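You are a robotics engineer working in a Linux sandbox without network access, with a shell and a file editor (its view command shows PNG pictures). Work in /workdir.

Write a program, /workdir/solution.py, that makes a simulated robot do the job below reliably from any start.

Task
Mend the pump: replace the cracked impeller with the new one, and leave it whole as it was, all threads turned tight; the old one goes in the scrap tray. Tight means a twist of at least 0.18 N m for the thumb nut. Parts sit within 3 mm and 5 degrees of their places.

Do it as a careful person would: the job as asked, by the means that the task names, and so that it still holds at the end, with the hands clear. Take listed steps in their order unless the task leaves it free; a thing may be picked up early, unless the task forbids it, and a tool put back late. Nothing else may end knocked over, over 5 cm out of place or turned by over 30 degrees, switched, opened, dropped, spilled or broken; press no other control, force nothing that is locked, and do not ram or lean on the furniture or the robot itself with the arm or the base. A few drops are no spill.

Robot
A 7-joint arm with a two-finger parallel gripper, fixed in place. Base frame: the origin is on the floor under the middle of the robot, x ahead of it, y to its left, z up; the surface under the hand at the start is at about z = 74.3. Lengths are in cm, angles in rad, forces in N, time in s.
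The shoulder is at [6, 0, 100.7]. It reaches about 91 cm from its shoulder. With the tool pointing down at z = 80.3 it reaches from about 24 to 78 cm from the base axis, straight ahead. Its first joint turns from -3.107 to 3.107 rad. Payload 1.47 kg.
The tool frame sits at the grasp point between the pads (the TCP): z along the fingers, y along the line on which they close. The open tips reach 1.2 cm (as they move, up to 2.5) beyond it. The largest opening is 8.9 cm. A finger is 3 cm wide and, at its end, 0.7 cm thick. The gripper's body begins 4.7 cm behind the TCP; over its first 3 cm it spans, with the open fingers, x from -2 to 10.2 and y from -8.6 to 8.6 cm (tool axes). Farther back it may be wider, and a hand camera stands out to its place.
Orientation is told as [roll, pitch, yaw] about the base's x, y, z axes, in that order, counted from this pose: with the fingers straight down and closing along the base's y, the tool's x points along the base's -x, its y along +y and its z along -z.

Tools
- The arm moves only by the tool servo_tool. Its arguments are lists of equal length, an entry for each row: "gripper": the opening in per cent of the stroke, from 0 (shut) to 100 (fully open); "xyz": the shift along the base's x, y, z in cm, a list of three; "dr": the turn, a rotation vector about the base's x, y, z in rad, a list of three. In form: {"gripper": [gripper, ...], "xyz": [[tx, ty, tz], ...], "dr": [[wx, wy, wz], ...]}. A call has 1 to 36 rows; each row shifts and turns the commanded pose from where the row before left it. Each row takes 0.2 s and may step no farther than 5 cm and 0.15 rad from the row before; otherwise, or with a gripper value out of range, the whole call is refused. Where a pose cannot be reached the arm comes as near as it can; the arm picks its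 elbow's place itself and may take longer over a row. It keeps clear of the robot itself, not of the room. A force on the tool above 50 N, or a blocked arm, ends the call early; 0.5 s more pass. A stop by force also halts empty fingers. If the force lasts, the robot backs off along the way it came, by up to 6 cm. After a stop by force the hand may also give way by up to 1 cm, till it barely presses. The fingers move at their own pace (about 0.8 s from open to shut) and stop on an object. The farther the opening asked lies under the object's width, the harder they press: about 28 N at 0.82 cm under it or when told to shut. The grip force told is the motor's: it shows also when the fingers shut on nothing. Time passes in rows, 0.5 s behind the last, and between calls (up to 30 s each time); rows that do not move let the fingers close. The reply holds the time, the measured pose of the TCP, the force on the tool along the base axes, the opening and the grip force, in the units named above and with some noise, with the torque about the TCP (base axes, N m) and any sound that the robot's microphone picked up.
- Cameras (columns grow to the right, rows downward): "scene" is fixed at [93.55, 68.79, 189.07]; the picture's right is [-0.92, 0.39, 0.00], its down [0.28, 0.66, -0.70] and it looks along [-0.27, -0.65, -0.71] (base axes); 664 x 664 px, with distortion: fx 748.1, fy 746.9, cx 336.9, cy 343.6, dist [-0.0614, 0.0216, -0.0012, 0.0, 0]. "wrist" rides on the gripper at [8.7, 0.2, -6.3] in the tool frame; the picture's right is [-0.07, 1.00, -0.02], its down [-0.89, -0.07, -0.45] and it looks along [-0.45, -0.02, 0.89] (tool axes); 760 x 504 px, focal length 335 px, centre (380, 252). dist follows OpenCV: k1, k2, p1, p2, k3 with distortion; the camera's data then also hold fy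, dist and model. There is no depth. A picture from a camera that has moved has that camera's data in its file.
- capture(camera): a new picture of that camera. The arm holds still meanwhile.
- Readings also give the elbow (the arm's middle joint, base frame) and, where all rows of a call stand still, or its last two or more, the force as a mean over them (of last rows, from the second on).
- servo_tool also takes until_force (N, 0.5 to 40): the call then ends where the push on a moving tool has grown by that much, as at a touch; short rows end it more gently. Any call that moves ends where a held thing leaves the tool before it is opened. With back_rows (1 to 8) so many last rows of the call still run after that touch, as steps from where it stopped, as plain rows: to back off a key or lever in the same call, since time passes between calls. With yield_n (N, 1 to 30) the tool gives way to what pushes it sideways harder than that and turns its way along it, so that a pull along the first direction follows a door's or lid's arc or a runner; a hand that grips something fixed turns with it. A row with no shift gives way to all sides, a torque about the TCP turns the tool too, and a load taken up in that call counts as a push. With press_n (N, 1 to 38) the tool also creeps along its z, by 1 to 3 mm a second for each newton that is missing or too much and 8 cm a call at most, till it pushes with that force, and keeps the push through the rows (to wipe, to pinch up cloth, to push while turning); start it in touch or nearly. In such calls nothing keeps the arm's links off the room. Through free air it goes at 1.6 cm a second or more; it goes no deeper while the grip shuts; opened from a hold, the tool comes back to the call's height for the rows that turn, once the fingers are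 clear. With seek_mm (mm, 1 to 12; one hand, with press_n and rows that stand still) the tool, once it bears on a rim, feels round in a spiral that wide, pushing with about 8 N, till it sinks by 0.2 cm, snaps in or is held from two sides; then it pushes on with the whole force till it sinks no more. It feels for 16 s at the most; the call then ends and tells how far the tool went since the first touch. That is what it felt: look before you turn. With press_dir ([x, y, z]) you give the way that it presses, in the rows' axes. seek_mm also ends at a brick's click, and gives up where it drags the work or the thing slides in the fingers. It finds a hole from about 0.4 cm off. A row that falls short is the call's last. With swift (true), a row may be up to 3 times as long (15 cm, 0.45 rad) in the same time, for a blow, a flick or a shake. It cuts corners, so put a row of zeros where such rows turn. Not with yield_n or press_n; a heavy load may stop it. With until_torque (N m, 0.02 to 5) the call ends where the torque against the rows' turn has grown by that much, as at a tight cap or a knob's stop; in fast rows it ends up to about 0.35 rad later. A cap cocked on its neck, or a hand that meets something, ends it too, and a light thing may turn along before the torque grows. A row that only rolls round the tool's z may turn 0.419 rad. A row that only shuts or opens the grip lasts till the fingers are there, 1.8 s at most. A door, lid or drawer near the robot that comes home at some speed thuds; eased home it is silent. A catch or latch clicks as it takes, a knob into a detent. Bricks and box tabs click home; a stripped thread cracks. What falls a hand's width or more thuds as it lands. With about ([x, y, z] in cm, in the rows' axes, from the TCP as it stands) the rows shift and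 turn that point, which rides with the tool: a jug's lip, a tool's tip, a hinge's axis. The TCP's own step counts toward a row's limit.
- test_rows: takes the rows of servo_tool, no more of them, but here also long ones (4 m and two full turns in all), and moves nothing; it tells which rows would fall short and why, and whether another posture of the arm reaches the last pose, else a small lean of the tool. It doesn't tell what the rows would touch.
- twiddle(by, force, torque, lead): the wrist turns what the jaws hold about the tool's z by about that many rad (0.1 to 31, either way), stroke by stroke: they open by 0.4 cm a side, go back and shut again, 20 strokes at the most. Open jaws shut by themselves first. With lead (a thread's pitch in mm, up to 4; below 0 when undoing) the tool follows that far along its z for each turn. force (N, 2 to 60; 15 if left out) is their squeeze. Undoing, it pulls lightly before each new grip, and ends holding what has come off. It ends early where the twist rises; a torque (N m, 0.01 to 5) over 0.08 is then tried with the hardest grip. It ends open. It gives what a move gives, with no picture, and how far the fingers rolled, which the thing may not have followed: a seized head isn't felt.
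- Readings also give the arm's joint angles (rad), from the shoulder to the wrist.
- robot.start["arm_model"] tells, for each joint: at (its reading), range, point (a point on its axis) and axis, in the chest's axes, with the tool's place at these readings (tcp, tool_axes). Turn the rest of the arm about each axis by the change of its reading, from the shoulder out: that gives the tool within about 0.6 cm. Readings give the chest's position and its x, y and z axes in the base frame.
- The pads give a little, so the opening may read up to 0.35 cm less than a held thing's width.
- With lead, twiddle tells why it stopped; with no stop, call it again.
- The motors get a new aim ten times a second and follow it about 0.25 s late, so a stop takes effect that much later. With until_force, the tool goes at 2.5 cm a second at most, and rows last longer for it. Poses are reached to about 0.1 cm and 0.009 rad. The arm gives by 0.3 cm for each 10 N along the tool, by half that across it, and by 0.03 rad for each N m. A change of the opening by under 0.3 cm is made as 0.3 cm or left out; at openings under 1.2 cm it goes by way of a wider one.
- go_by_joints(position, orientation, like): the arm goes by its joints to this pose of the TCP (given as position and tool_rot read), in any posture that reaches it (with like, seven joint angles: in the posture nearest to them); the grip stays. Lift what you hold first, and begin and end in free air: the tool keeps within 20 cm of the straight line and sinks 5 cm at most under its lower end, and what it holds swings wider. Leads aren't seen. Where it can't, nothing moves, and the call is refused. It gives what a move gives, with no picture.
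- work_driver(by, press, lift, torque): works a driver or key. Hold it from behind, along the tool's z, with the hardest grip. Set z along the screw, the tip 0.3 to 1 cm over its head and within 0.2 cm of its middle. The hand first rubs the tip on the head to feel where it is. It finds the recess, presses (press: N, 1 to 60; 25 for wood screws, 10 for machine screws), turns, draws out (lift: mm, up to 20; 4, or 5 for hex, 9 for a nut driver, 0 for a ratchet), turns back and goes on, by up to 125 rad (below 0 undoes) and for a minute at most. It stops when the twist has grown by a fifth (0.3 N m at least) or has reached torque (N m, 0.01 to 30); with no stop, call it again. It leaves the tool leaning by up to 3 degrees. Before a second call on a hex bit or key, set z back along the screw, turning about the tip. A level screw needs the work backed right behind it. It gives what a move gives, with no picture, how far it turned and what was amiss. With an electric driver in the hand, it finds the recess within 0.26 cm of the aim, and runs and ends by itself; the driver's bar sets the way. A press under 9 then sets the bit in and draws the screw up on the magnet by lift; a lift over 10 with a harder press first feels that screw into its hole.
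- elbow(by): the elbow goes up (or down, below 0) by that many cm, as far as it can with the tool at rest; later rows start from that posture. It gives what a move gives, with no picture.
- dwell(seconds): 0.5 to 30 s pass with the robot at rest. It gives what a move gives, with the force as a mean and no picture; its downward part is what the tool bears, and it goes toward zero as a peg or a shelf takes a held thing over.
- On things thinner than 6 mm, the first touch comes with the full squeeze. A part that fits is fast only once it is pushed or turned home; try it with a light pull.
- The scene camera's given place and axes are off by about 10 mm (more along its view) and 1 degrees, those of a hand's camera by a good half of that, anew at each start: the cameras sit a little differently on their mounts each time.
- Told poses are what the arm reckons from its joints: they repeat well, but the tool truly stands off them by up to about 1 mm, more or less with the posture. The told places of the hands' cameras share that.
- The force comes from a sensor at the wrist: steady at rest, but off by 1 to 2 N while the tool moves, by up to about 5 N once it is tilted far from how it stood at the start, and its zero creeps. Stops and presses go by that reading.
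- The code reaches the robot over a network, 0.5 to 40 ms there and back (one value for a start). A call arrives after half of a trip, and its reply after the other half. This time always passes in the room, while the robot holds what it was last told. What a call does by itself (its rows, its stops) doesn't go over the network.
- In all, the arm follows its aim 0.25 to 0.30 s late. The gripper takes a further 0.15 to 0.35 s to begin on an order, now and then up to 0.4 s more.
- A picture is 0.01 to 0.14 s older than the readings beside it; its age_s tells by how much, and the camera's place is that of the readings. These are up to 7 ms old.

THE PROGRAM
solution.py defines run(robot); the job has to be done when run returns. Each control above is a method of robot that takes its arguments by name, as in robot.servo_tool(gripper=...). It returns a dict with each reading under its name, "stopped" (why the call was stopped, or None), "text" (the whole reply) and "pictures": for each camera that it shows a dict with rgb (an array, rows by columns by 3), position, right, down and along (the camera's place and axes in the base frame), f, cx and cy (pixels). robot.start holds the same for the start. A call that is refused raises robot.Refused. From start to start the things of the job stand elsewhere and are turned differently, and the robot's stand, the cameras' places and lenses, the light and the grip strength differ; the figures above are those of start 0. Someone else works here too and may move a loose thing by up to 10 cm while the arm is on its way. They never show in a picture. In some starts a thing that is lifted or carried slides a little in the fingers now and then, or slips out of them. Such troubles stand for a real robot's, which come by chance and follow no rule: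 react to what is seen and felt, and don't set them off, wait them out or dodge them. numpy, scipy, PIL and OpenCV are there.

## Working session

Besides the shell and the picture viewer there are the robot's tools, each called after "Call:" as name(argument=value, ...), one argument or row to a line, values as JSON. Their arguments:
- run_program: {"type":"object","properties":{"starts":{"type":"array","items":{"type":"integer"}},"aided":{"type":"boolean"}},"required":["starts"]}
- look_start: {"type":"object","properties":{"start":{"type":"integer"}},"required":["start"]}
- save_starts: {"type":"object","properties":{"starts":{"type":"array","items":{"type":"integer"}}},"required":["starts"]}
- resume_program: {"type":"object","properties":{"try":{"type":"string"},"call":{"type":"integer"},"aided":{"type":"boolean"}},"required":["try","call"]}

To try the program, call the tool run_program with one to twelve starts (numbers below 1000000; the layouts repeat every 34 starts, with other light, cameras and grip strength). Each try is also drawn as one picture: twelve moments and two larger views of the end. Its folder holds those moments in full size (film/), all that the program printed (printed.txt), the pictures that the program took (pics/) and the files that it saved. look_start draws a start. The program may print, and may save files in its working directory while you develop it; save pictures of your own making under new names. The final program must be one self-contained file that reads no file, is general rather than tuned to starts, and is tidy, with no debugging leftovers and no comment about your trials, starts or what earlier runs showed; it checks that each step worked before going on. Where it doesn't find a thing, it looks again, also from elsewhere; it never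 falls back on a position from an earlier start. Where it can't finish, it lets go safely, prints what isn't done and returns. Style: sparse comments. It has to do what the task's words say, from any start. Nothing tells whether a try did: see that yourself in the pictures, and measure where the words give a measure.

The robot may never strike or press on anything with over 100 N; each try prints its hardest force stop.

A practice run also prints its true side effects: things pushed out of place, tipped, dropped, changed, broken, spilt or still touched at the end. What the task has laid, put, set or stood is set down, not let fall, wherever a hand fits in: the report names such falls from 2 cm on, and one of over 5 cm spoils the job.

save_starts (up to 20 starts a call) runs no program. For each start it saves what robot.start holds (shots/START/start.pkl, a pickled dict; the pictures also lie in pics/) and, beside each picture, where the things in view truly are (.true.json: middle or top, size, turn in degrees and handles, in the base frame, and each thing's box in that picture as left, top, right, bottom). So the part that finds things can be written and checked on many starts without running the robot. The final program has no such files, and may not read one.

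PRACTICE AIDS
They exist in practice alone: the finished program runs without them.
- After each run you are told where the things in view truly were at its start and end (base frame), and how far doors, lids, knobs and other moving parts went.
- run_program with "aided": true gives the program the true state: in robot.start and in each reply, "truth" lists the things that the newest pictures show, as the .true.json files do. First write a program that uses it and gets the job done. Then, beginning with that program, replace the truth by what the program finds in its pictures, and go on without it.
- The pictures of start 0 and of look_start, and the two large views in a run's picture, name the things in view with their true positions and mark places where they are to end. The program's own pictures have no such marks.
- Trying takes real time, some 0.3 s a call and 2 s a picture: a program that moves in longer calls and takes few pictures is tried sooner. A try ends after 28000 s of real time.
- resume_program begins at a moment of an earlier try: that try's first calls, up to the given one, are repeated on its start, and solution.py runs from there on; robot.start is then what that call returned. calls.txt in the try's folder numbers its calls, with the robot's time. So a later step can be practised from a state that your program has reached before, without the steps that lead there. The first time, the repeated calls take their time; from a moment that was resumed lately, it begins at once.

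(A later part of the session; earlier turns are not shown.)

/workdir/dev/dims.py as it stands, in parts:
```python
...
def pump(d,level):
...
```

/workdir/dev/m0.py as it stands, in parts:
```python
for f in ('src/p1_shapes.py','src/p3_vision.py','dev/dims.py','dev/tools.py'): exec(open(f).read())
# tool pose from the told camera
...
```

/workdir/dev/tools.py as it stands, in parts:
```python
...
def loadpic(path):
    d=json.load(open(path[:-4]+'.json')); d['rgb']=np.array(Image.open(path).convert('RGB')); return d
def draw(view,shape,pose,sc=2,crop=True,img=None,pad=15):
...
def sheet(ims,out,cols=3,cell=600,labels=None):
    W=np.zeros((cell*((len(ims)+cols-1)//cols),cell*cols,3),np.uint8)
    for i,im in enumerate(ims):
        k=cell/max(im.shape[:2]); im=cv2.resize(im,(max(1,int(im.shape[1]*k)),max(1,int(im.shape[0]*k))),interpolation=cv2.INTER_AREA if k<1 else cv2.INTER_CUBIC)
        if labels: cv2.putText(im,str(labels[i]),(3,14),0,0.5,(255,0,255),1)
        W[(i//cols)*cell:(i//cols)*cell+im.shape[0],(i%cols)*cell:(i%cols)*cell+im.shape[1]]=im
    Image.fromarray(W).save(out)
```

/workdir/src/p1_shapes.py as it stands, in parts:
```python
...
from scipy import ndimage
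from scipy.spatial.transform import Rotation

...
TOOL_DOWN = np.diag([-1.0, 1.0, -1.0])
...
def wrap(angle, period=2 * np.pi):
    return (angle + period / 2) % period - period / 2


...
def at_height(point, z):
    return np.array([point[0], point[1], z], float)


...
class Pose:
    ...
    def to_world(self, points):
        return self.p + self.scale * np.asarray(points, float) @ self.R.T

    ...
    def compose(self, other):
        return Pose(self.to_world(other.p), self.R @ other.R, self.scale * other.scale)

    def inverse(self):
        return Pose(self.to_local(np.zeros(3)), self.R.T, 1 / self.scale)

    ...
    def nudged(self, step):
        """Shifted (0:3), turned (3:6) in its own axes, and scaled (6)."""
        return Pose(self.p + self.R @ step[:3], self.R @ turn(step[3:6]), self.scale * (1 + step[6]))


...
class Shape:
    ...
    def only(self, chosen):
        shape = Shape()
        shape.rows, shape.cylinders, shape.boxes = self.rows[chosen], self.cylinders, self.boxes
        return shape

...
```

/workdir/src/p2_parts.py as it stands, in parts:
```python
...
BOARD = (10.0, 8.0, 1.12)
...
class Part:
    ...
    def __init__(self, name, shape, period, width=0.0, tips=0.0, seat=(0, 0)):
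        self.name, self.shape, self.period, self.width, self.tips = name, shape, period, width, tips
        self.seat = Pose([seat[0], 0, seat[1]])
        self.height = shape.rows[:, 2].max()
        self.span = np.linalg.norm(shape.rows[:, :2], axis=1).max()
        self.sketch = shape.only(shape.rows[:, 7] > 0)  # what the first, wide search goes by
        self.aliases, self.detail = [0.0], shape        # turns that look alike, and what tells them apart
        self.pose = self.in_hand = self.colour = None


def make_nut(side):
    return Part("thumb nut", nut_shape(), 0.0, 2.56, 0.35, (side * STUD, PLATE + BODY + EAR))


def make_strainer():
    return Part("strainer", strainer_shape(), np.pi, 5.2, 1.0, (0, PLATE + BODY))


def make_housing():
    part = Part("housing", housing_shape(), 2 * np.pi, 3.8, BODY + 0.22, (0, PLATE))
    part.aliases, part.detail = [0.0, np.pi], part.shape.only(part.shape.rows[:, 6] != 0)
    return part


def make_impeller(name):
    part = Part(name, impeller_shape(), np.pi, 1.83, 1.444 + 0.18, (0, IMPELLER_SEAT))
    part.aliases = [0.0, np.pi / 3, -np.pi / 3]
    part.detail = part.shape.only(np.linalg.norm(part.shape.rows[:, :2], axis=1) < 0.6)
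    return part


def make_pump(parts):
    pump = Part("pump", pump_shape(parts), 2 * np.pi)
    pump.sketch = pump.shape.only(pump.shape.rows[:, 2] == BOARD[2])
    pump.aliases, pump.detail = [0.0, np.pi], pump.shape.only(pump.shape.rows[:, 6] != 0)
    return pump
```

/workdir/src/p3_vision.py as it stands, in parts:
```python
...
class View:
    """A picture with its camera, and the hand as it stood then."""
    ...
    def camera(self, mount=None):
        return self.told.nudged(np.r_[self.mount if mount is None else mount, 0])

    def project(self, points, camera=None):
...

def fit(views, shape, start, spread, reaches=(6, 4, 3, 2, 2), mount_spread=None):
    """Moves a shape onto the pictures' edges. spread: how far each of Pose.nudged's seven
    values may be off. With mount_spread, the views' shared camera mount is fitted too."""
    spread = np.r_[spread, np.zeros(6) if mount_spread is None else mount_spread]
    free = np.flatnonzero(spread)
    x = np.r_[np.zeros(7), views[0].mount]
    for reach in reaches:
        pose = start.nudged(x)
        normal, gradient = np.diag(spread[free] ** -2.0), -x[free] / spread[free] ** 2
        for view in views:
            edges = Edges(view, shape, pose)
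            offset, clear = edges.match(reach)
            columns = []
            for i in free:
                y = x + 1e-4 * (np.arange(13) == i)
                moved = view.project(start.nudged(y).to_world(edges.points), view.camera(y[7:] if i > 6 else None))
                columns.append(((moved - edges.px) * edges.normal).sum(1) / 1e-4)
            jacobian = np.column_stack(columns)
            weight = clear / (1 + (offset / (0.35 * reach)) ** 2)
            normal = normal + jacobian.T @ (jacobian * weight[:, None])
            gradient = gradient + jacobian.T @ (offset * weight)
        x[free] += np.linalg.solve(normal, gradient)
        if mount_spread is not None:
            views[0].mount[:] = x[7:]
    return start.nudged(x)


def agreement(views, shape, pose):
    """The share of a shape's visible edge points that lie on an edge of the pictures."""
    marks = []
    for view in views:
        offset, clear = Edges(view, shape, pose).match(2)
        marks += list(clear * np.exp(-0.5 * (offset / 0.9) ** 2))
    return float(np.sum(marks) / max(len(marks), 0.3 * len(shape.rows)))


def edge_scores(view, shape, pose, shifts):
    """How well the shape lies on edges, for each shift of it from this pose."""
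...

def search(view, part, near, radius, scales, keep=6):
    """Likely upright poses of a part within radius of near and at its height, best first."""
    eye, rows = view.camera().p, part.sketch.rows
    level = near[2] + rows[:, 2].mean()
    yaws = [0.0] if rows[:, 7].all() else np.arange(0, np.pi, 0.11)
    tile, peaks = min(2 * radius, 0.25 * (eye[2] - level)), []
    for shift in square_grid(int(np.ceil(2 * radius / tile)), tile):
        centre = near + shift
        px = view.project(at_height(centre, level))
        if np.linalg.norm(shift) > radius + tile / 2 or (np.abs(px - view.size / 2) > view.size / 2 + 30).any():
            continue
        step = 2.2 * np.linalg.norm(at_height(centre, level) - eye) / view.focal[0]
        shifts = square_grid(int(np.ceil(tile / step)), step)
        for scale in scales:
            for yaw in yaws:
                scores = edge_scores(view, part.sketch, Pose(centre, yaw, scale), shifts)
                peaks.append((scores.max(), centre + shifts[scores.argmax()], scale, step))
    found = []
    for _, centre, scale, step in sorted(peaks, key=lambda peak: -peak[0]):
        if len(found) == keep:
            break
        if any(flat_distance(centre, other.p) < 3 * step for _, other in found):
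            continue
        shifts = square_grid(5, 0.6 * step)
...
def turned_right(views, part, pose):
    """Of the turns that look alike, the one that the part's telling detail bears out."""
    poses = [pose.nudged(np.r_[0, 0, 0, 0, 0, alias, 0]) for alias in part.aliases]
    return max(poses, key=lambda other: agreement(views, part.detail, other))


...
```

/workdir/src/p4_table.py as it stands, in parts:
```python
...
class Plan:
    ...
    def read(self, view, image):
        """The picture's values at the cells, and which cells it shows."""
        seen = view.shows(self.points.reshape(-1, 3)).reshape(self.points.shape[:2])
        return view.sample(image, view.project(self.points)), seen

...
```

```bash
cd /workdir && cat > dev/lib.py <<'E'
import glob
for f in sorted(glob.glob('src/p[1-5]*.py'))+['dev/tools.py']: exec(open(f).read())
import time,re
Pose.__repr__=lambda s:'<%s yaw %.1f tilt %.1f s %.3f>'%(s.p.round(2).tolist(),np.degrees(s.yaw),np.degrees(s.tilt),s.scale)
def truth(s):
    T={}
    for c in ('scene','wrist'):
        for t in json.load(open(f'shots/{s}/pics/000_{c}.true.json'))['things']:
            if 'centre' in t: T.setdefault(t['name'],t)
    return T
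def truepump(s):
    T=truth(s%34); tp=T['pump strainer']
    return Pose(at_height(tp['centre'],T['new impeller']['foot_top_z'][0]),np.radians(tp['yaw']),tp['size'][0]/15.06)
def startviews(s):
    d=pickle.load(open(f'shots/{s}/start.pkl','rb'))
    tool=Pose(d['position'],Rotation.from_euler('xyz',d['tool_rot']).as_matrix()@TOOL_DOWN)
    return View(d['pictures']['wrist'],tool,d['finger_gap']),View(d['pictures']['scene']),d
def runviews(run,s):
    w,_,_=startviews(s); tic=w.told.inverse().compose(w.tool); mount=np.zeros(6); out=[]
    for f in sorted(glob.glob(f'runs/{run:03d}_start{s}/pics/*_wrist.png')):
        if '000_' in f: continue
        v=View(loadpic(f),mount=mount); v.tool=v.told.compose(tic); out.append(v)
    return out
nuts=[make_nut(k) for k in (-1,1)]; strainer=make_strainer(); housing=make_housing(); imp=make_impeller('i'); pump=make_pump(nuts+[strainer,housing])
E
cat > dev/t5.py <<'E'
exec(open('dev/lib.py').read())
ims=[]
for s in (13,25,30,4,24,19):
    v=runviews(12,s)[0]; P=truepump(s)
    q=fit([v],pump.shape,P,[1,1,1.5,0,0,0.1,0.04],(14,10,6,4,3,2,2)); print(s,P,q,agreement([v],pump.shape,q))
    for p in search(v,pump,at_height(P.p,74.3),9,(0.95,1,1.05)):
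        r=fit([v],pump.shape,p,[1,1,1.5,0,0,0.1,0.04]); print('   ',p,r,round(agreement([v],pump.shape,r),2))
    ims.append(draw(v,pump.shape,q,2,crop=False))
sheet(ims,'v/a.png',3,640)
E
python dev/t5.py
```

```text
13 <[46.7, -40.6, 74.9] yaw -138.0 tilt 0.0 s 1.076> <[46.45, -40.7, 75.18] yaw -137.0 tilt 0.0 s 1.087> 0.7929824050321881
    <[44.84, -40.73, 74.3] yaw 50.4 tilt 0.0 s 0.950> <[44.84, -40.76, 74.28] yaw 49.9 tilt 0.0 s 0.950> 0.25
    <[51.54, -41.02, 74.3] yaw 71.0 tilt 0.0 s 1.000> <[51.6, -40.91, 74.18] yaw 70.8 tilt 0.0 s 0.995> 0.21
    <[53.93, -40.68, 74.3] yaw -130.8 tilt 0.0 s 0.950> <[53.9, -40.64, 74.31] yaw -130.3 tilt 0.0 s 0.951> 0.23
    <[55.06, -42.44, 74.3] yaw -62.1 tilt 0.0 s 0.950> <[55.2, -42.47, 74.16] yaw -61.7 tilt 0.0 s 0.943> 0.19
    <[53.26, -37.35, 74.3] yaw -98.7 tilt 0.0 s 0.950> <[53.27, -37.41, 74.3] yaw -99.6 tilt 0.0 s 0.950> 0.18
    <[44.57, -43.27, 74.3] yaw -158.3 tilt 0.0 s 0.950> <[44.61, -43.27, 74.25] yaw -158.2 tilt 0.0 s 0.948> 0.23
25 <[58.6, -33.2, 73.2] yaw -128.0 tilt 0.0 s 0.923> <[58.24, -33.5, 72.88] yaw -128.4 tilt 0.0 s 0.920> 0.45939875190859053
    <[57.75, -33.44, 74.3] yaw -128.5 tilt 0.0 s 0.950> <[57.85, -33.49, 73.88] yaw -128.8 tilt 0.0 s 0.938> 0.45
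    <[58.5, -33.45, 74.3] yaw -137.7 tilt 0.0 s 1.000> <[58.5, -33.44, 74.2] yaw -137.9 tilt 0.0 s 0.997> 0.19
    <[55.38, -33.19, 74.3] yaw -144.6 tilt 0.0 s 1.000> <[55.4, -33.22, 74.28] yaw -145.3 tilt 0.0 s 0.999> 0.22
    <[59.13, -33.45, 74.3] yaw -135.4 tilt 0.0 s 1.050> <[59.17, -33.48, 74.23] yaw -134.7 tilt 0.0 s 1.047> 0.18
    <[54.78, -32.45, 74.3] yaw -149.2 tilt 0.0 s 1.050> <[54.81, -32.43, 74.29] yaw -149.6 tilt 0.0 s 1.049> 0.21
    <[55.32, -37.76, 74.3] yaw -165.2 tilt 0.0 s 1.000> <[55.3, -37.78, 74.31] yaw -165.6 tilt 0.0 s 1.000> 0.15
30 <[59.2, -35.9, 73.0] yaw -133.0 tilt 0.0 s 0.930> <[59.15, -36.38, 73.08] yaw -132.5 tilt 0.0 s 0.930> 0.8511568233661907
    <[58.92, -35.84, 74.3] yaw -133.1 tilt 0.0 s 0.950> <[58.98, -35.86, 74.16] yaw -132.9 tilt 0.0 s 0.945> 0.42
    <[58.57, -36.48, 74.3] yaw -133.1 tilt 0.0 s 0.950> <[58.7, -36.44, 73.9] yaw -132.9 tilt 0.0 s 0.938> 0.47
    <[59.66, -35.84, 74.3] yaw 41.3 tilt 0.0 s 1.000> <[59.66, -35.86, 74.25] yaw 41.3 tilt 0.0 s 0.999> 0.29
    <[59.17, -39.23, 74.3] yaw 146.7 tilt 0.0 s 0.950> <[59.23, -39.22, 74.25] yaw 147.7 tilt 0.0 s 0.948> 0.27
    <[58.24, -39.5, 74.3] yaw 135.2 tilt 0.0 s 0.950> <[58.26, -39.54, 74.14] yaw 134.5 tilt 0.0 s 0.945> 0.27
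    <[59.45, -40.6, 74.3] yaw 135.2 tilt 0.0 s 1.050> <[59.53, -40.59, 74.3] yaw 135.4 tilt 0.0 s 1.049> 0.27
4 <[36.2, -57.5, 75.0] yaw -148.0 tilt 0.0 s 0.950> <[36.24, -57.53, 74.63] yaw -147.0 tilt 0.0 s 0.939> 0.329114310653493
    <[36.01, -57.28, 74.3] yaw -153.7 tilt 0.0 s 1.050> <[35.99, -57.26, 74.24] yaw -153.6 tilt 0.0 s 1.049> 0.28
    <[43.78, -59.49, 74.3] yaw -62.1 tilt 0.0 s 0.950> <[43.73, -59.46, 74.28] yaw -61.8 tilt 0.0 s 0.951> 0.32
    <[33.06, -56.79, 74.3] yaw -98.7 tilt 0.0 s 0.950> <[33.05, -56.75, 74.39] yaw -98.5 tilt 0.0 s 0.952> 0.27
    <[45.52, -59.58, 74.3] yaw 52.7 tilt 0.0 s 1.000> <[45.48, -59.58, 74.4] yaw 52.5 tilt 0.0 s 1.004> 0.24
    <[38.22, -57.55, 74.3] yaw 121.5 tilt 0.0 s 0.950> <[38.21, -57.58, 74.37] yaw 121.4 tilt 0.0 s 0.952> 0.26
    <[40.68, -58.97, 74.3] yaw 176.5 tilt 0.0 s 1.000> <[40.69, -59.01, 74.32] yaw 176.1 tilt 0.0 s 1.000> 0.3
24 <[45.5, -54.2, 73.1] yaw -148.0 tilt 0.0 s 0.930> <[45.51, -54.5, 73.2] yaw -148.2 tilt 0.0 s 0.931> 0.3269438098750282
    <[45.52, -54.78, 74.3] yaw -146.9 tilt 0.0 s 0.950> <[45.61, -54.83, 73.98] yaw -146.7 tilt 0.0 s 0.941> 0.84
    <[46.59, -54.95, 74.3] yaw -156.0 tilt 0.0 s 1.050> <[46.63, -54.97, 74.21] yaw -156.4 tilt 0.0 s 1.047> 0.29
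    <[44.69, -56.92, 74.3] yaw 123.8 tilt 0.0 s 0.950> <[44.76, -56.91, 74.07] yaw 123.4 tilt 0.0 s 0.944> 0.29
    <[46.14, -56.97, 74.3] yaw 11.5 tilt 0.0 s 1.000> <[46.15, -56.98, 74.29] yaw 11.6 tilt 0.0 s 0.999> 0.23
    <[41.88, -57.72, 74.3] yaw -43.7 tilt 0.0 s 1.050> <[41.87, -57.7, 74.29] yaw -43.3 tilt 0.0 s 1.050> 0.19
    <[42.14, -56.92, 74.3] yaw -34.6 tilt 0.0 s 1.000> <[42.1, -56.86, 74.44] yaw -35.0 tilt 0.0 s 1.004> 0.2
19 <[43.4, -42.8, 73.1] yaw -137.0 tilt 0.0 s 1.009> <[43.41, -42.93, 73.25] yaw -137.8 tilt 0.0 s 1.013> 0.2413323448264215
    <[42.55, -43.7, 74.3] yaw -137.7 tilt 0.0 s 1.000> <[42.52, -43.66, 74.4] yaw -137.7 tilt 0.0 s 1.003> 0.76
    <[42.55, -43.12, 74.3] yaw -140.0 tilt 0.0 s 1.000> <[42.55, -43.33, 74.21] yaw -140.7 tilt 0.0 s 0.997> 0.34
    <[41.97, -43.8, 74.3] yaw -137.7 tilt 0.0 s 0.950> <[41.98, -43.82, 74.39] yaw -137.5 tilt 0.0 s 0.952> 0.32
    <[43.09, -43.83, 74.3] yaw -142.3 tilt 0.0 s 1.050> <[43.06, -43.82, 74.14] yaw -142.9 tilt 0.0 s 1.046> 0.29
    <[43.17, -46.4, 74.3] yaw 11.5 tilt 0.0 s 1.050> <[43.13, -46.44, 74.25] yaw 11.2 tilt 0.0 s 1.049> 0.21
    <[41.68, -46.16, 74.3] yaw 132.9 tilt 0.0 s 0.950> <[41.68, -46.26, 74.24] yaw 132.7 tilt 0.0 s 0.948> 0.25
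```

View /workdir/v/a.png

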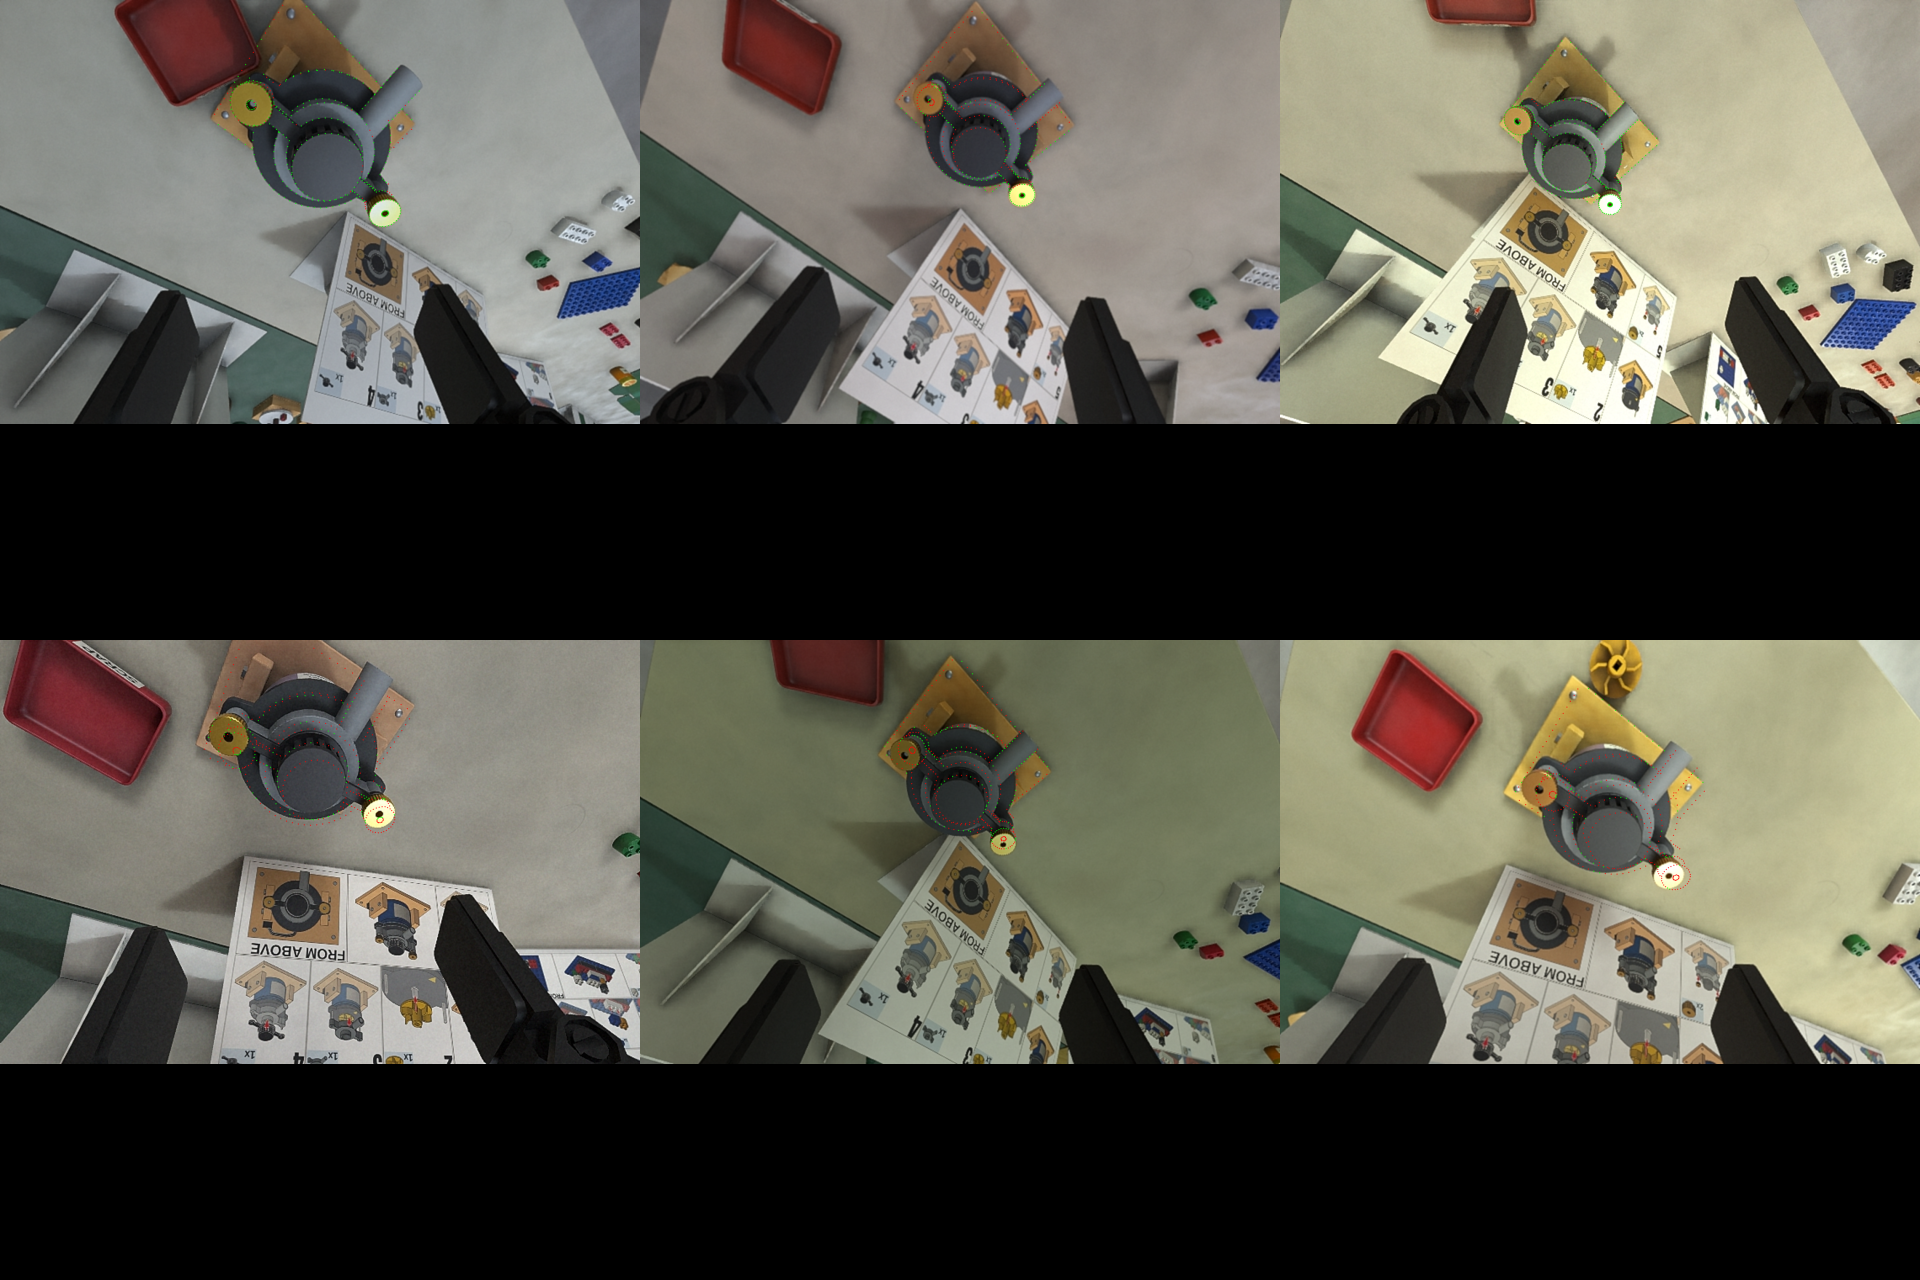

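```bash
cd /workdir && python - <<'E'
s=open('src/p3_vision.py').read()
s=s.replace('''def search(view, part, near, radius, scales, keep=6):
    """Likely upright poses of a part within radius of near and at its height, best first."""
    eye, rows = view.camera().p, part.sketch.rows
    level = near[2] + rows[:, 2].mean()
    yaws = [0.0] if rows[:, 7].all() else np.arange(0, np.pi, 0.11)
''','''def search(view, part, near, radius, scales, keep=6, sketch=None):
    """Likely upright poses of a part within radius of near and at its height, best first.
    The wide search goes by the sketch, or else by the rings round the part's axis."""
    sketch = sketch or part.shape.only(part.shape.rows[:, 7] > 0)
    eye, level = view.camera().p, near[2] + sketch.rows[:, 2].mean()
    yaws = [0.0] if sketch.rows[:, 7].all() else np.arange(0, np.pi, 0.11)
''').replace("edge_scores(view, part.sketch,","edge_scores(view, sketch,")
s=s.replace("reaches=(6, 4, 3, 2, 2)","reaches=(7, 6, 5, 4, 4, 3, 3, 2, 2)")
s=s.replace('''def agreement(''','''def reconcile(sightings, shape, spread, mount_spread):
    """The one pose, and the camera mount, that best explain where each view saw the shape."""
    points, start = shape.rows[::20, :3], sightings[0][1]
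    seen = [view.project(pose.to_world(points)) for view, pose in sightings]
    spread = np.r_[spread, mount_spread]

    def misfit(weights):
        x = weights * spread
        world = start.nudged(x).to_world(points)
        return np.concatenate([(view.project(world, view.camera(x[7:])) - px).ravel()
                               for (view, _), px in zip(sightings, seen)] + [weights])

    x = spread * least_squares(misfit, np.zeros(13), loss="soft_l1").x
    sightings[0][0].mount[:] = x[7:]
    return start.nudged(x)


def agreement(''')
open('src/p3_vision.py','w').write(s)
s=open('src/p1_shapes.py').read().replace("from scipy.spatial","from scipy.optimize import least_squares\nfrom scipy.spatial"); open('src/p1_shapes.py','w').write(s)
s=open('src/p2_parts.py').read()
s=s.replace('''        self.sketch = shape.only(shape.rows[:, 7] > 0)  # what the first, wide search goes by
        self.aliases, self.detail = [0.0], shape        # turns''','''        self.aliases, self.detail = [0.0], shape  # turns''').replace("    pump.sketch = pump.shape.only(pump.shape.rows[:, 2] == BOARD[2])\n","")
open('src/p2_parts.py','w').write(s)
E
cat > dev/t5.py <<'E'
exec(open('dev/lib.py').read())
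def spot(view,near,radius):
    poses=[fit([view],pump.shape,p,[1,1,1.5,0.015,0.015,0.1,0.04]) for p in search(view,pump,at_height(near,74.3),radius,np.arange(0.86,1.15,0.02),keep=3)]
    return max([(agreement([view],pump.shape,p),p) for p in poses],key=lambda e:e[0])
for s in (1, 4, 10, 11, 13, 16, 24, 25, 26, 30, 2, 19)[int(sys.argv[1])::2]:
    V=runviews(12,s); P=truepump(s); t=time.time()
    if s in (13,25,30):
        print(s,[round(spot(v,P.p+[2,2,0],9)[0],2) for v in V[:3]]); continue
    if s==4: print(s,[round(spot(v,P.p+[2,2,0],9)[0],2) for v in V[:5]])
    V=V[-8:]
    r=[spot(V[0],P.p+[2,2,0],9)]; r+=[spot(v,r[0][1].p,3) for v in V[1:]]
    ok=[(v,turned_right([v],pump,p)) for v,(a,p) in zip(V,r) if a>0.55]
    print(s,[round(a,2) for a,p in r],[round(np.degrees(wrap(p.yaw-P.yaw))) for v,p in ok])
    sp=[2,2,2,0,0,0.1,0.1]; ms=[0.6]*3+[0.012]*3
    q=reconcile(ok,pump.shape,sp,ms); m0=V[0].mount.copy()
    q2=fit(V,pump.shape,q,sp,(4,3,3,2,2,2),ms)
    print('  ',P,q,q2,m0.round(3),V[0].mount.round(3),[round(agreement([v],pump.shape,q2),2) for v in V],'%.1fs'%(time.time()-t),flush=True)
    pickle.dump((q2.p,q2.R,q2.scale,V[0].mount),open(f'dev/cal{s}.pkl','wb'))
E
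export OMP_NUM_THREADS=1 OPENBLAS_NUM_THREADS=1; timeout 550 python dev/t5.py 0 > /tmp/a0 & timeout 550 python dev/t5.py 1 > /tmp/a1; wait; cat /tmp/a0 /tmp/a1
```

```text
1 [0.85, 0.81, 0.8, 0.82, 0.78, 0.8, 0.83, 0.82] [0, 0, 0, 0, 0, 0, 0, 0]
   <[51.4, -24.9, 73.7] yaw -121.0 tilt 0.0 s 0.950> <[51.46, -24.97, 73.8] yaw -121.5 tilt 0.3 s 0.954> <[51.46, -24.97, 74.21] yaw -121.5 tilt 0.3 s 0.954> [ 0.778 -0.155 -0.503  0.004  0.001  0.006] [ 0.771  0.039 -0.867  0.005  0.001  0.006] [0.8, 0.78, 0.78, 0.79, 0.73, 0.74, 0.81, 0.8] 9.6s
10 [0.82, 0.8, 0.79, 0.81, 0.77, 0.79, 0.83, 0.8] [0, 1, 0, 1, 0, 0, 0, 0]
   <[51.7, -33.0, 74.4] yaw -135.0 tilt 0.0 s 0.969> <[51.46, -33.05, 73.67] yaw -135.1 tilt 0.7 s 0.974> <[51.46, -33.05, 73.82] yaw -135.0 tilt 0.7 s 0.974> [ 0.199 -1.351 -0.092 -0.007  0.002  0.013] [ 0.19  -1.256 -0.207 -0.007  0.002  0.013] [0.76, 0.65, 0.71, 0.7, 0.66, 0.7, 0.76, 0.74] 9.6s
13 [0.84, 0.83, 0.81]
24 [0.84, 0.82, 0.83, 0.85, 0.8, 0.83, 0.85, 0.82] [1, 1, 1, 1, 1, 1, 1, 1]
   <[45.5, -54.2, 73.1] yaw -148.0 tilt 0.0 s 0.930> <[45.58, -54.15, 73.12] yaw -147.8 tilt 0.1 s 0.930> <[45.58, -54.15, 73.09] yaw -147.9 tilt 0.1 s 0.930> [ 0.786 -0.699  0.962  0.002 -0.008  0.019] [ 0.788 -0.71   0.987  0.002 -0.008  0.019] [0.82, 0.8, 0.82, 0.84, 0.79, 0.82, 0.84, 0.82] 9.0s
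26 [0.77, 0.77, 0.76, 0.78, 0.75, 0.74, 0.75, 0.72] [1, 1, 0, 1, 1, 1, 1, 0]
   <[59.4, -26.5, 74.6] yaw -132.0 tilt 0.0 s 1.009> <[59.19, -26.58, 73.7] yaw -131.6 tilt 0.5 s 1.011> <[59.19, -26.58, 73.49] yaw -131.6 tilt 0.5 s 1.011> [-0.23  -0.226  0.213 -0.003  0.004  0.005] [-0.22  -0.328  0.401 -0.003  0.003  0.005] [0.74, 0.72, 0.72, 0.72, 0.68, 0.68, 0.72, 0.69] 9.1s
2 [0.82, 0.79, 0.77, 0.81, 0.78, 0.76, 0.81, 0.82] [0, 0, 0, 0, 0, 0, 0, 0]
   <[38.4, -46.9, 74.5] yaw -142.0 tilt 0.0 s 0.963> <[38.37, -46.74, 74.02] yaw -142.1 tilt 0.5 s 0.964> <[38.37, -46.74, 74.18] yaw -142.1 tilt 0.5 s 0.964> [ 0.179  0.026  0.711 -0.007  0.001 -0.002] [ 0.187  0.105  0.583 -0.007  0.001 -0.002] [0.79, 0.72, 0.74, 0.78, 0.71, 0.69, 0.77, 0.79] 10.4s
4 [0.85, 0.84, 0.41, 0.85, 0.58]
4 [0.86, 0.8, 0.78, 0.8, 0.76, 0.7, 0.85, 0.8] [0, 0, 0, 0, 0, 0, 0, 0]
   <[36.2, -57.5, 75.0] yaw -148.0 tilt 0.0 s 0.950> <[36.15, -57.49, 74.55] yaw -148.5 tilt 0.3 s 0.951> <[36.15, -57.49, 74.58] yaw -148.4 tilt 0.3 s 0.951> [ 0.335  0.388  0.849 -0.006 -0.007  0.006] [ 0.336  0.405  0.82  -0.006 -0.007  0.006] [0.83, 0.77, 0.76, 0.79, 0.74, 0.74, 0.83, 0.78] 20.3s
11 [0.86, 0.82, 0.81, 0.82, 0.79, 0.81, 0.86, 0.82] [1, 1, 1, 1, 1, 1, 1, 1]
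   <[55.3, -40.3, 73.5] yaw -127.0 tilt 0.0 s 0.936> <[55.4, -40.14, 73.76] yaw -126.6 tilt 0.6 s 0.940> <[55.4, -40.14, 73.45] yaw -126.6 tilt 0.6 s 0.941> [ 0.176  0.226  0.504  0.003 -0.007  0.004] [ 0.177  0.063  0.741  0.002 -0.006  0.004] [0.84, 0.76, 0.75, 0.73, 0.72, 0.72, 0.8, 0.77] 9.9s
16 [0.81, 0.75, 0.75, 0.76, 0.76, 0.73, 0.8, 0.74] [0, 0, 0, 0, 0, 0, 0, 0]
   <[64.3, -26.4, 74.4] yaw -122.0 tilt 0.0 s 1.062> <[64.5, -26.58, 74.12] yaw -122.2 tilt 1.0 s 1.063> <[64.5, -26.58, 73.99] yaw -122.2 tilt 1.0 s 1.064> [-0.004  0.331  0.116  0.01   0.01   0.012] [0.002 0.269 0.2   0.01  0.01  0.011] [0.7, 0.66, 0.65, 0.62, 0.57, 0.65, 0.75, 0.71] 10.5s
25 [0.79, 0.77, 0.77]
30 [0.85, 0.87, 0.85]
19 [0.8, 0.79, 0.8, 0.82, 0.78, 0.76, 0.79, 0.78] [-1, -1, -1, -1, -1, -1, -1, -1]
   <[43.4, -42.8, 73.1] yaw -137.0 tilt 0.0 s 1.009> <[43.33, -42.9, 73.08] yaw -137.2 tilt 0.5 s 1.014> <[43.33, -42.9, 73.04] yaw -137.2 tilt 0.5 s 1.014> [ 0.68   0.017  1.064 -0.006  0.01  -0.006] [ 0.684 -0.     1.109 -0.005  0.009 -0.006] [0.69, 0.72, 0.71, 0.76, 0.67, 0.7, 0.74, 0.74] 9.6s
```

```bash
cd /workdir && python - <<'E'
s=open('src/p3_vision.py').read()
s=s.replace('''    points, start = shape.rows[::20, :3], sightings[0][1]
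''','''    points, first = shape.rows[::20, :3], sightings[0][1]
    start = Pose(first.p, first.yaw, first.scale)
''').replace("The one pose, and","The one upright pose, and")
open('src/p3_vision.py','w').write(s)
s=open('dev/t5.py').read()
s=s.replace("        print(s,[round(spot(v,P.p+[2,2,0],9)[0],2) for v in V[:3]]); continue","        continue").replace("    if s==4: print(s,[round(spot(v,P.p+[2,2,0],9)[0],2) for v in V[:5]])\n","")
s=s.replace("    print(s,[round(a,2)","    if 0: print(s,[round(a,2)").replace("print('  ',P,q,q2,m0.round(3),","print(s,P,q2,")
s+='''    print('     per view dx,dy,dz',[(fit([v],pump.shape,q2,[.3,.3,.3,0,0,.02,0],(2,2,2)).p-q2.p).round(2).tolist() for v in V])
'''
open('dev/t5.py','w').write(s)
E
export OMP_NUM_THREADS=1 OPENBLAS_NUM_THREADS=1; timeout 550 python dev/t5.py 0 > /tmp/a0 & timeout 550 python dev/t5.py 1 > /tmp/a1; wait; cat /tmp/a0 /tmp/a1
```

```text
1 <[51.4, -24.9, 73.7] yaw -121.0 tilt 0.0 s 0.950> <[51.41, -24.92, 73.91] yaw -121.5 tilt 0.0 s 0.953> [ 0.772 -0.108 -0.593  0.004  0.001  0.006] [0.82, 0.8, 0.78, 0.81, 0.76, 0.76, 0.83, 0.82] 10.5s
     per view dx,dy,dz [[-0.01, -0.02, -0.03], [0.01, -0.0, -0.01], [0.0, 0.01, -0.03], [0.01, 0.0, 0.01], [0.0, 0.01, 0.04], [0.01, 0.02, 0.01], [0.0, 0.02, -0.04], [-0.0, -0.0, 0.01]]
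10 <[51.7, -33.0, 74.4] yaw -135.0 tilt 0.0 s 0.969> <[51.58, -32.97, 73.64] yaw -135.1 tilt 0.0 s 0.973> [ 0.213 -1.365 -0.05  -0.007  0.002  0.013] [0.8, 0.73, 0.75, 0.8, 0.74, 0.75, 0.82, 0.78] 10.3s
     per view dx,dy,dz [[-0.03, 0.01, 0.03], [0.0, -0.03, 0.02], [-0.01, 0.01, 0.01], [0.0, 0.01, -0.01], [0.02, -0.01, -0.01], [0.01, -0.0, -0.02], [-0.0, 0.01, -0.0], [-0.03, -0.03, -0.05]]
24 <[45.5, -54.2, 73.1] yaw -148.0 tilt 0.0 s 0.930> <[45.56, -54.16, 73.09] yaw -147.9 tilt 0.0 s 0.930> [ 0.788 -0.708  0.986  0.002 -0.008  0.019] [0.81, 0.8, 0.82, 0.84, 0.78, 0.81, 0.85, 0.82] 9.5s
     per view dx,dy,dz [[-0.01, 0.01, 0.06], [-0.01, -0.01, 0.02], [0.0, 0.01, -0.02], [-0.0, 0.0, -0.01], [-0.0, -0.01, -0.03], [-0.01, 0.01, 0.01], [0.01, 0.0, -0.0], [0.0, 0.0, -0.0]]
26 <[59.4, -26.5, 74.6] yaw -132.0 tilt 0.0 s 1.009> <[59.3, -26.54, 73.46] yaw -131.6 tilt 0.0 s 1.011> [-0.22  -0.335  0.43  -0.002  0.003  0.005] [0.73, 0.73, 0.73, 0.76, 0.73, 0.7, 0.74, 0.7] 9.5s
     per view dx,dy,dz [[-0.04, -0.01, 0.05], [-0.0, 0.01, -0.01], [0.01, 0.02, -0.03], [0.01, 0.0, -0.0], [0.01, -0.0, 0.03], [0.0, -0.01, 0.0], [0.01, 0.04, -0.04], [-0.01, 0.01, 0.02]]
2 <[38.4, -46.9, 74.5] yaw -142.0 tilt 0.0 s 0.963> <[38.45, -46.82, 73.83] yaw -142.1 tilt 0.0 s 0.964> [ 0.175 -0.064  0.892 -0.006  0.001 -0.002] [0.8, 0.76, 0.76, 0.79, 0.74, 0.73, 0.81, 0.81] 10.9s
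     per view dx,dy,dz [[-0.02, 0.01, 0.03], [0.01, -0.01, 0.0], [0.0, 0.01, -0.02], [-0.0, -0.0, -0.02], [-0.0, 0.01, 0.03], [0.01, 0.0, -0.01], [-0.01, -0.0, 0.03], [-0.02, -0.01, -0.04]]
4 <[36.2, -57.5, 75.0] yaw -148.0 tilt 0.0 s 0.950> <[36.18, -57.55, 74.48] yaw -148.4 tilt 0.0 s 0.951> [ 0.33   0.349  0.908 -0.006 -0.007  0.006] [0.85, 0.79, 0.77, 0.8, 0.76, 0.76, 0.85, 0.79] 10.5s
     per view dx,dy,dz [[-0.01, 0.01, 0.01], [0.01, -0.0, -0.0], [0.0, 0.0, 0.0], [-0.0, 0.0, -0.01], [0.0, -0.0, 0.0], [-0.01, 0.0, 0.0], [-0.01, -0.01, 0.03], [-0.01, -0.01, -0.03]]
11 <[55.3, -40.3, 73.5] yaw -127.0 tilt 0.0 s 0.936> <[55.34, -40.25, 73.64] yaw -126.6 tilt 0.0 s 0.939> [ 0.176  0.165  0.623  0.004 -0.007  0.004] [0.84, 0.8, 0.8, 0.81, 0.76, 0.75, 0.86, 0.82] 10.3s
     per view dx,dy,dz [[-0.01, 0.0, 0.0], [-0.0, -0.01, 0.0], [-0.0, -0.0, 0.01], [0.0, -0.0, 0.0], [-0.02, 0.01, -0.01], [0.03, -0.0, -0.0], [0.0, 0.01, -0.01], [-0.0, -0.0, -0.01]]
16 <[64.3, -26.4, 74.4] yaw -122.0 tilt 0.0 s 1.062> <[64.31, -26.41, 74.02] yaw -122.2 tilt 0.0 s 1.063> [0.003 0.262 0.173 0.009 0.01  0.012] [0.8, 0.75, 0.74, 0.73, 0.74, 0.71, 0.8, 0.73] 11.0s
     per view dx,dy,dz [[0.0, 0.0, 0.02], [-0.01, -0.0, 0.01], [-0.0, -0.01, -0.01], [-0.01, 0.02, -0.04], [-0.01, -0.01, -0.02], [0.0, 0.0, 0.0], [-0.01, -0.01, 0.03], [0.0, 0.01, 0.02]]
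19 <[43.4, -42.8, 73.1] yaw -137.0 tilt 0.0 s 1.009> <[43.42, -42.83, 73.12] yaw -137.3 tilt 0.0 s 1.014> [ 0.683  0.03   1.032 -0.006  0.009 -0.006] [0.71, 0.76, 0.76, 0.81, 0.74, 0.75, 0.78, 0.78] 10.2s
     per view dx,dy,dz [[-0.01, -0.05, 0.02], [0.01, 0.01, 0.01], [-0.01, 0.01, -0.03], [-0.01, 0.01, -0.0], [0.0, 0.02, -0.01], [0.01, 0.0, 0.01], [0.01, 0.0, -0.03], [-0.0, -0.02, -0.02]]
```

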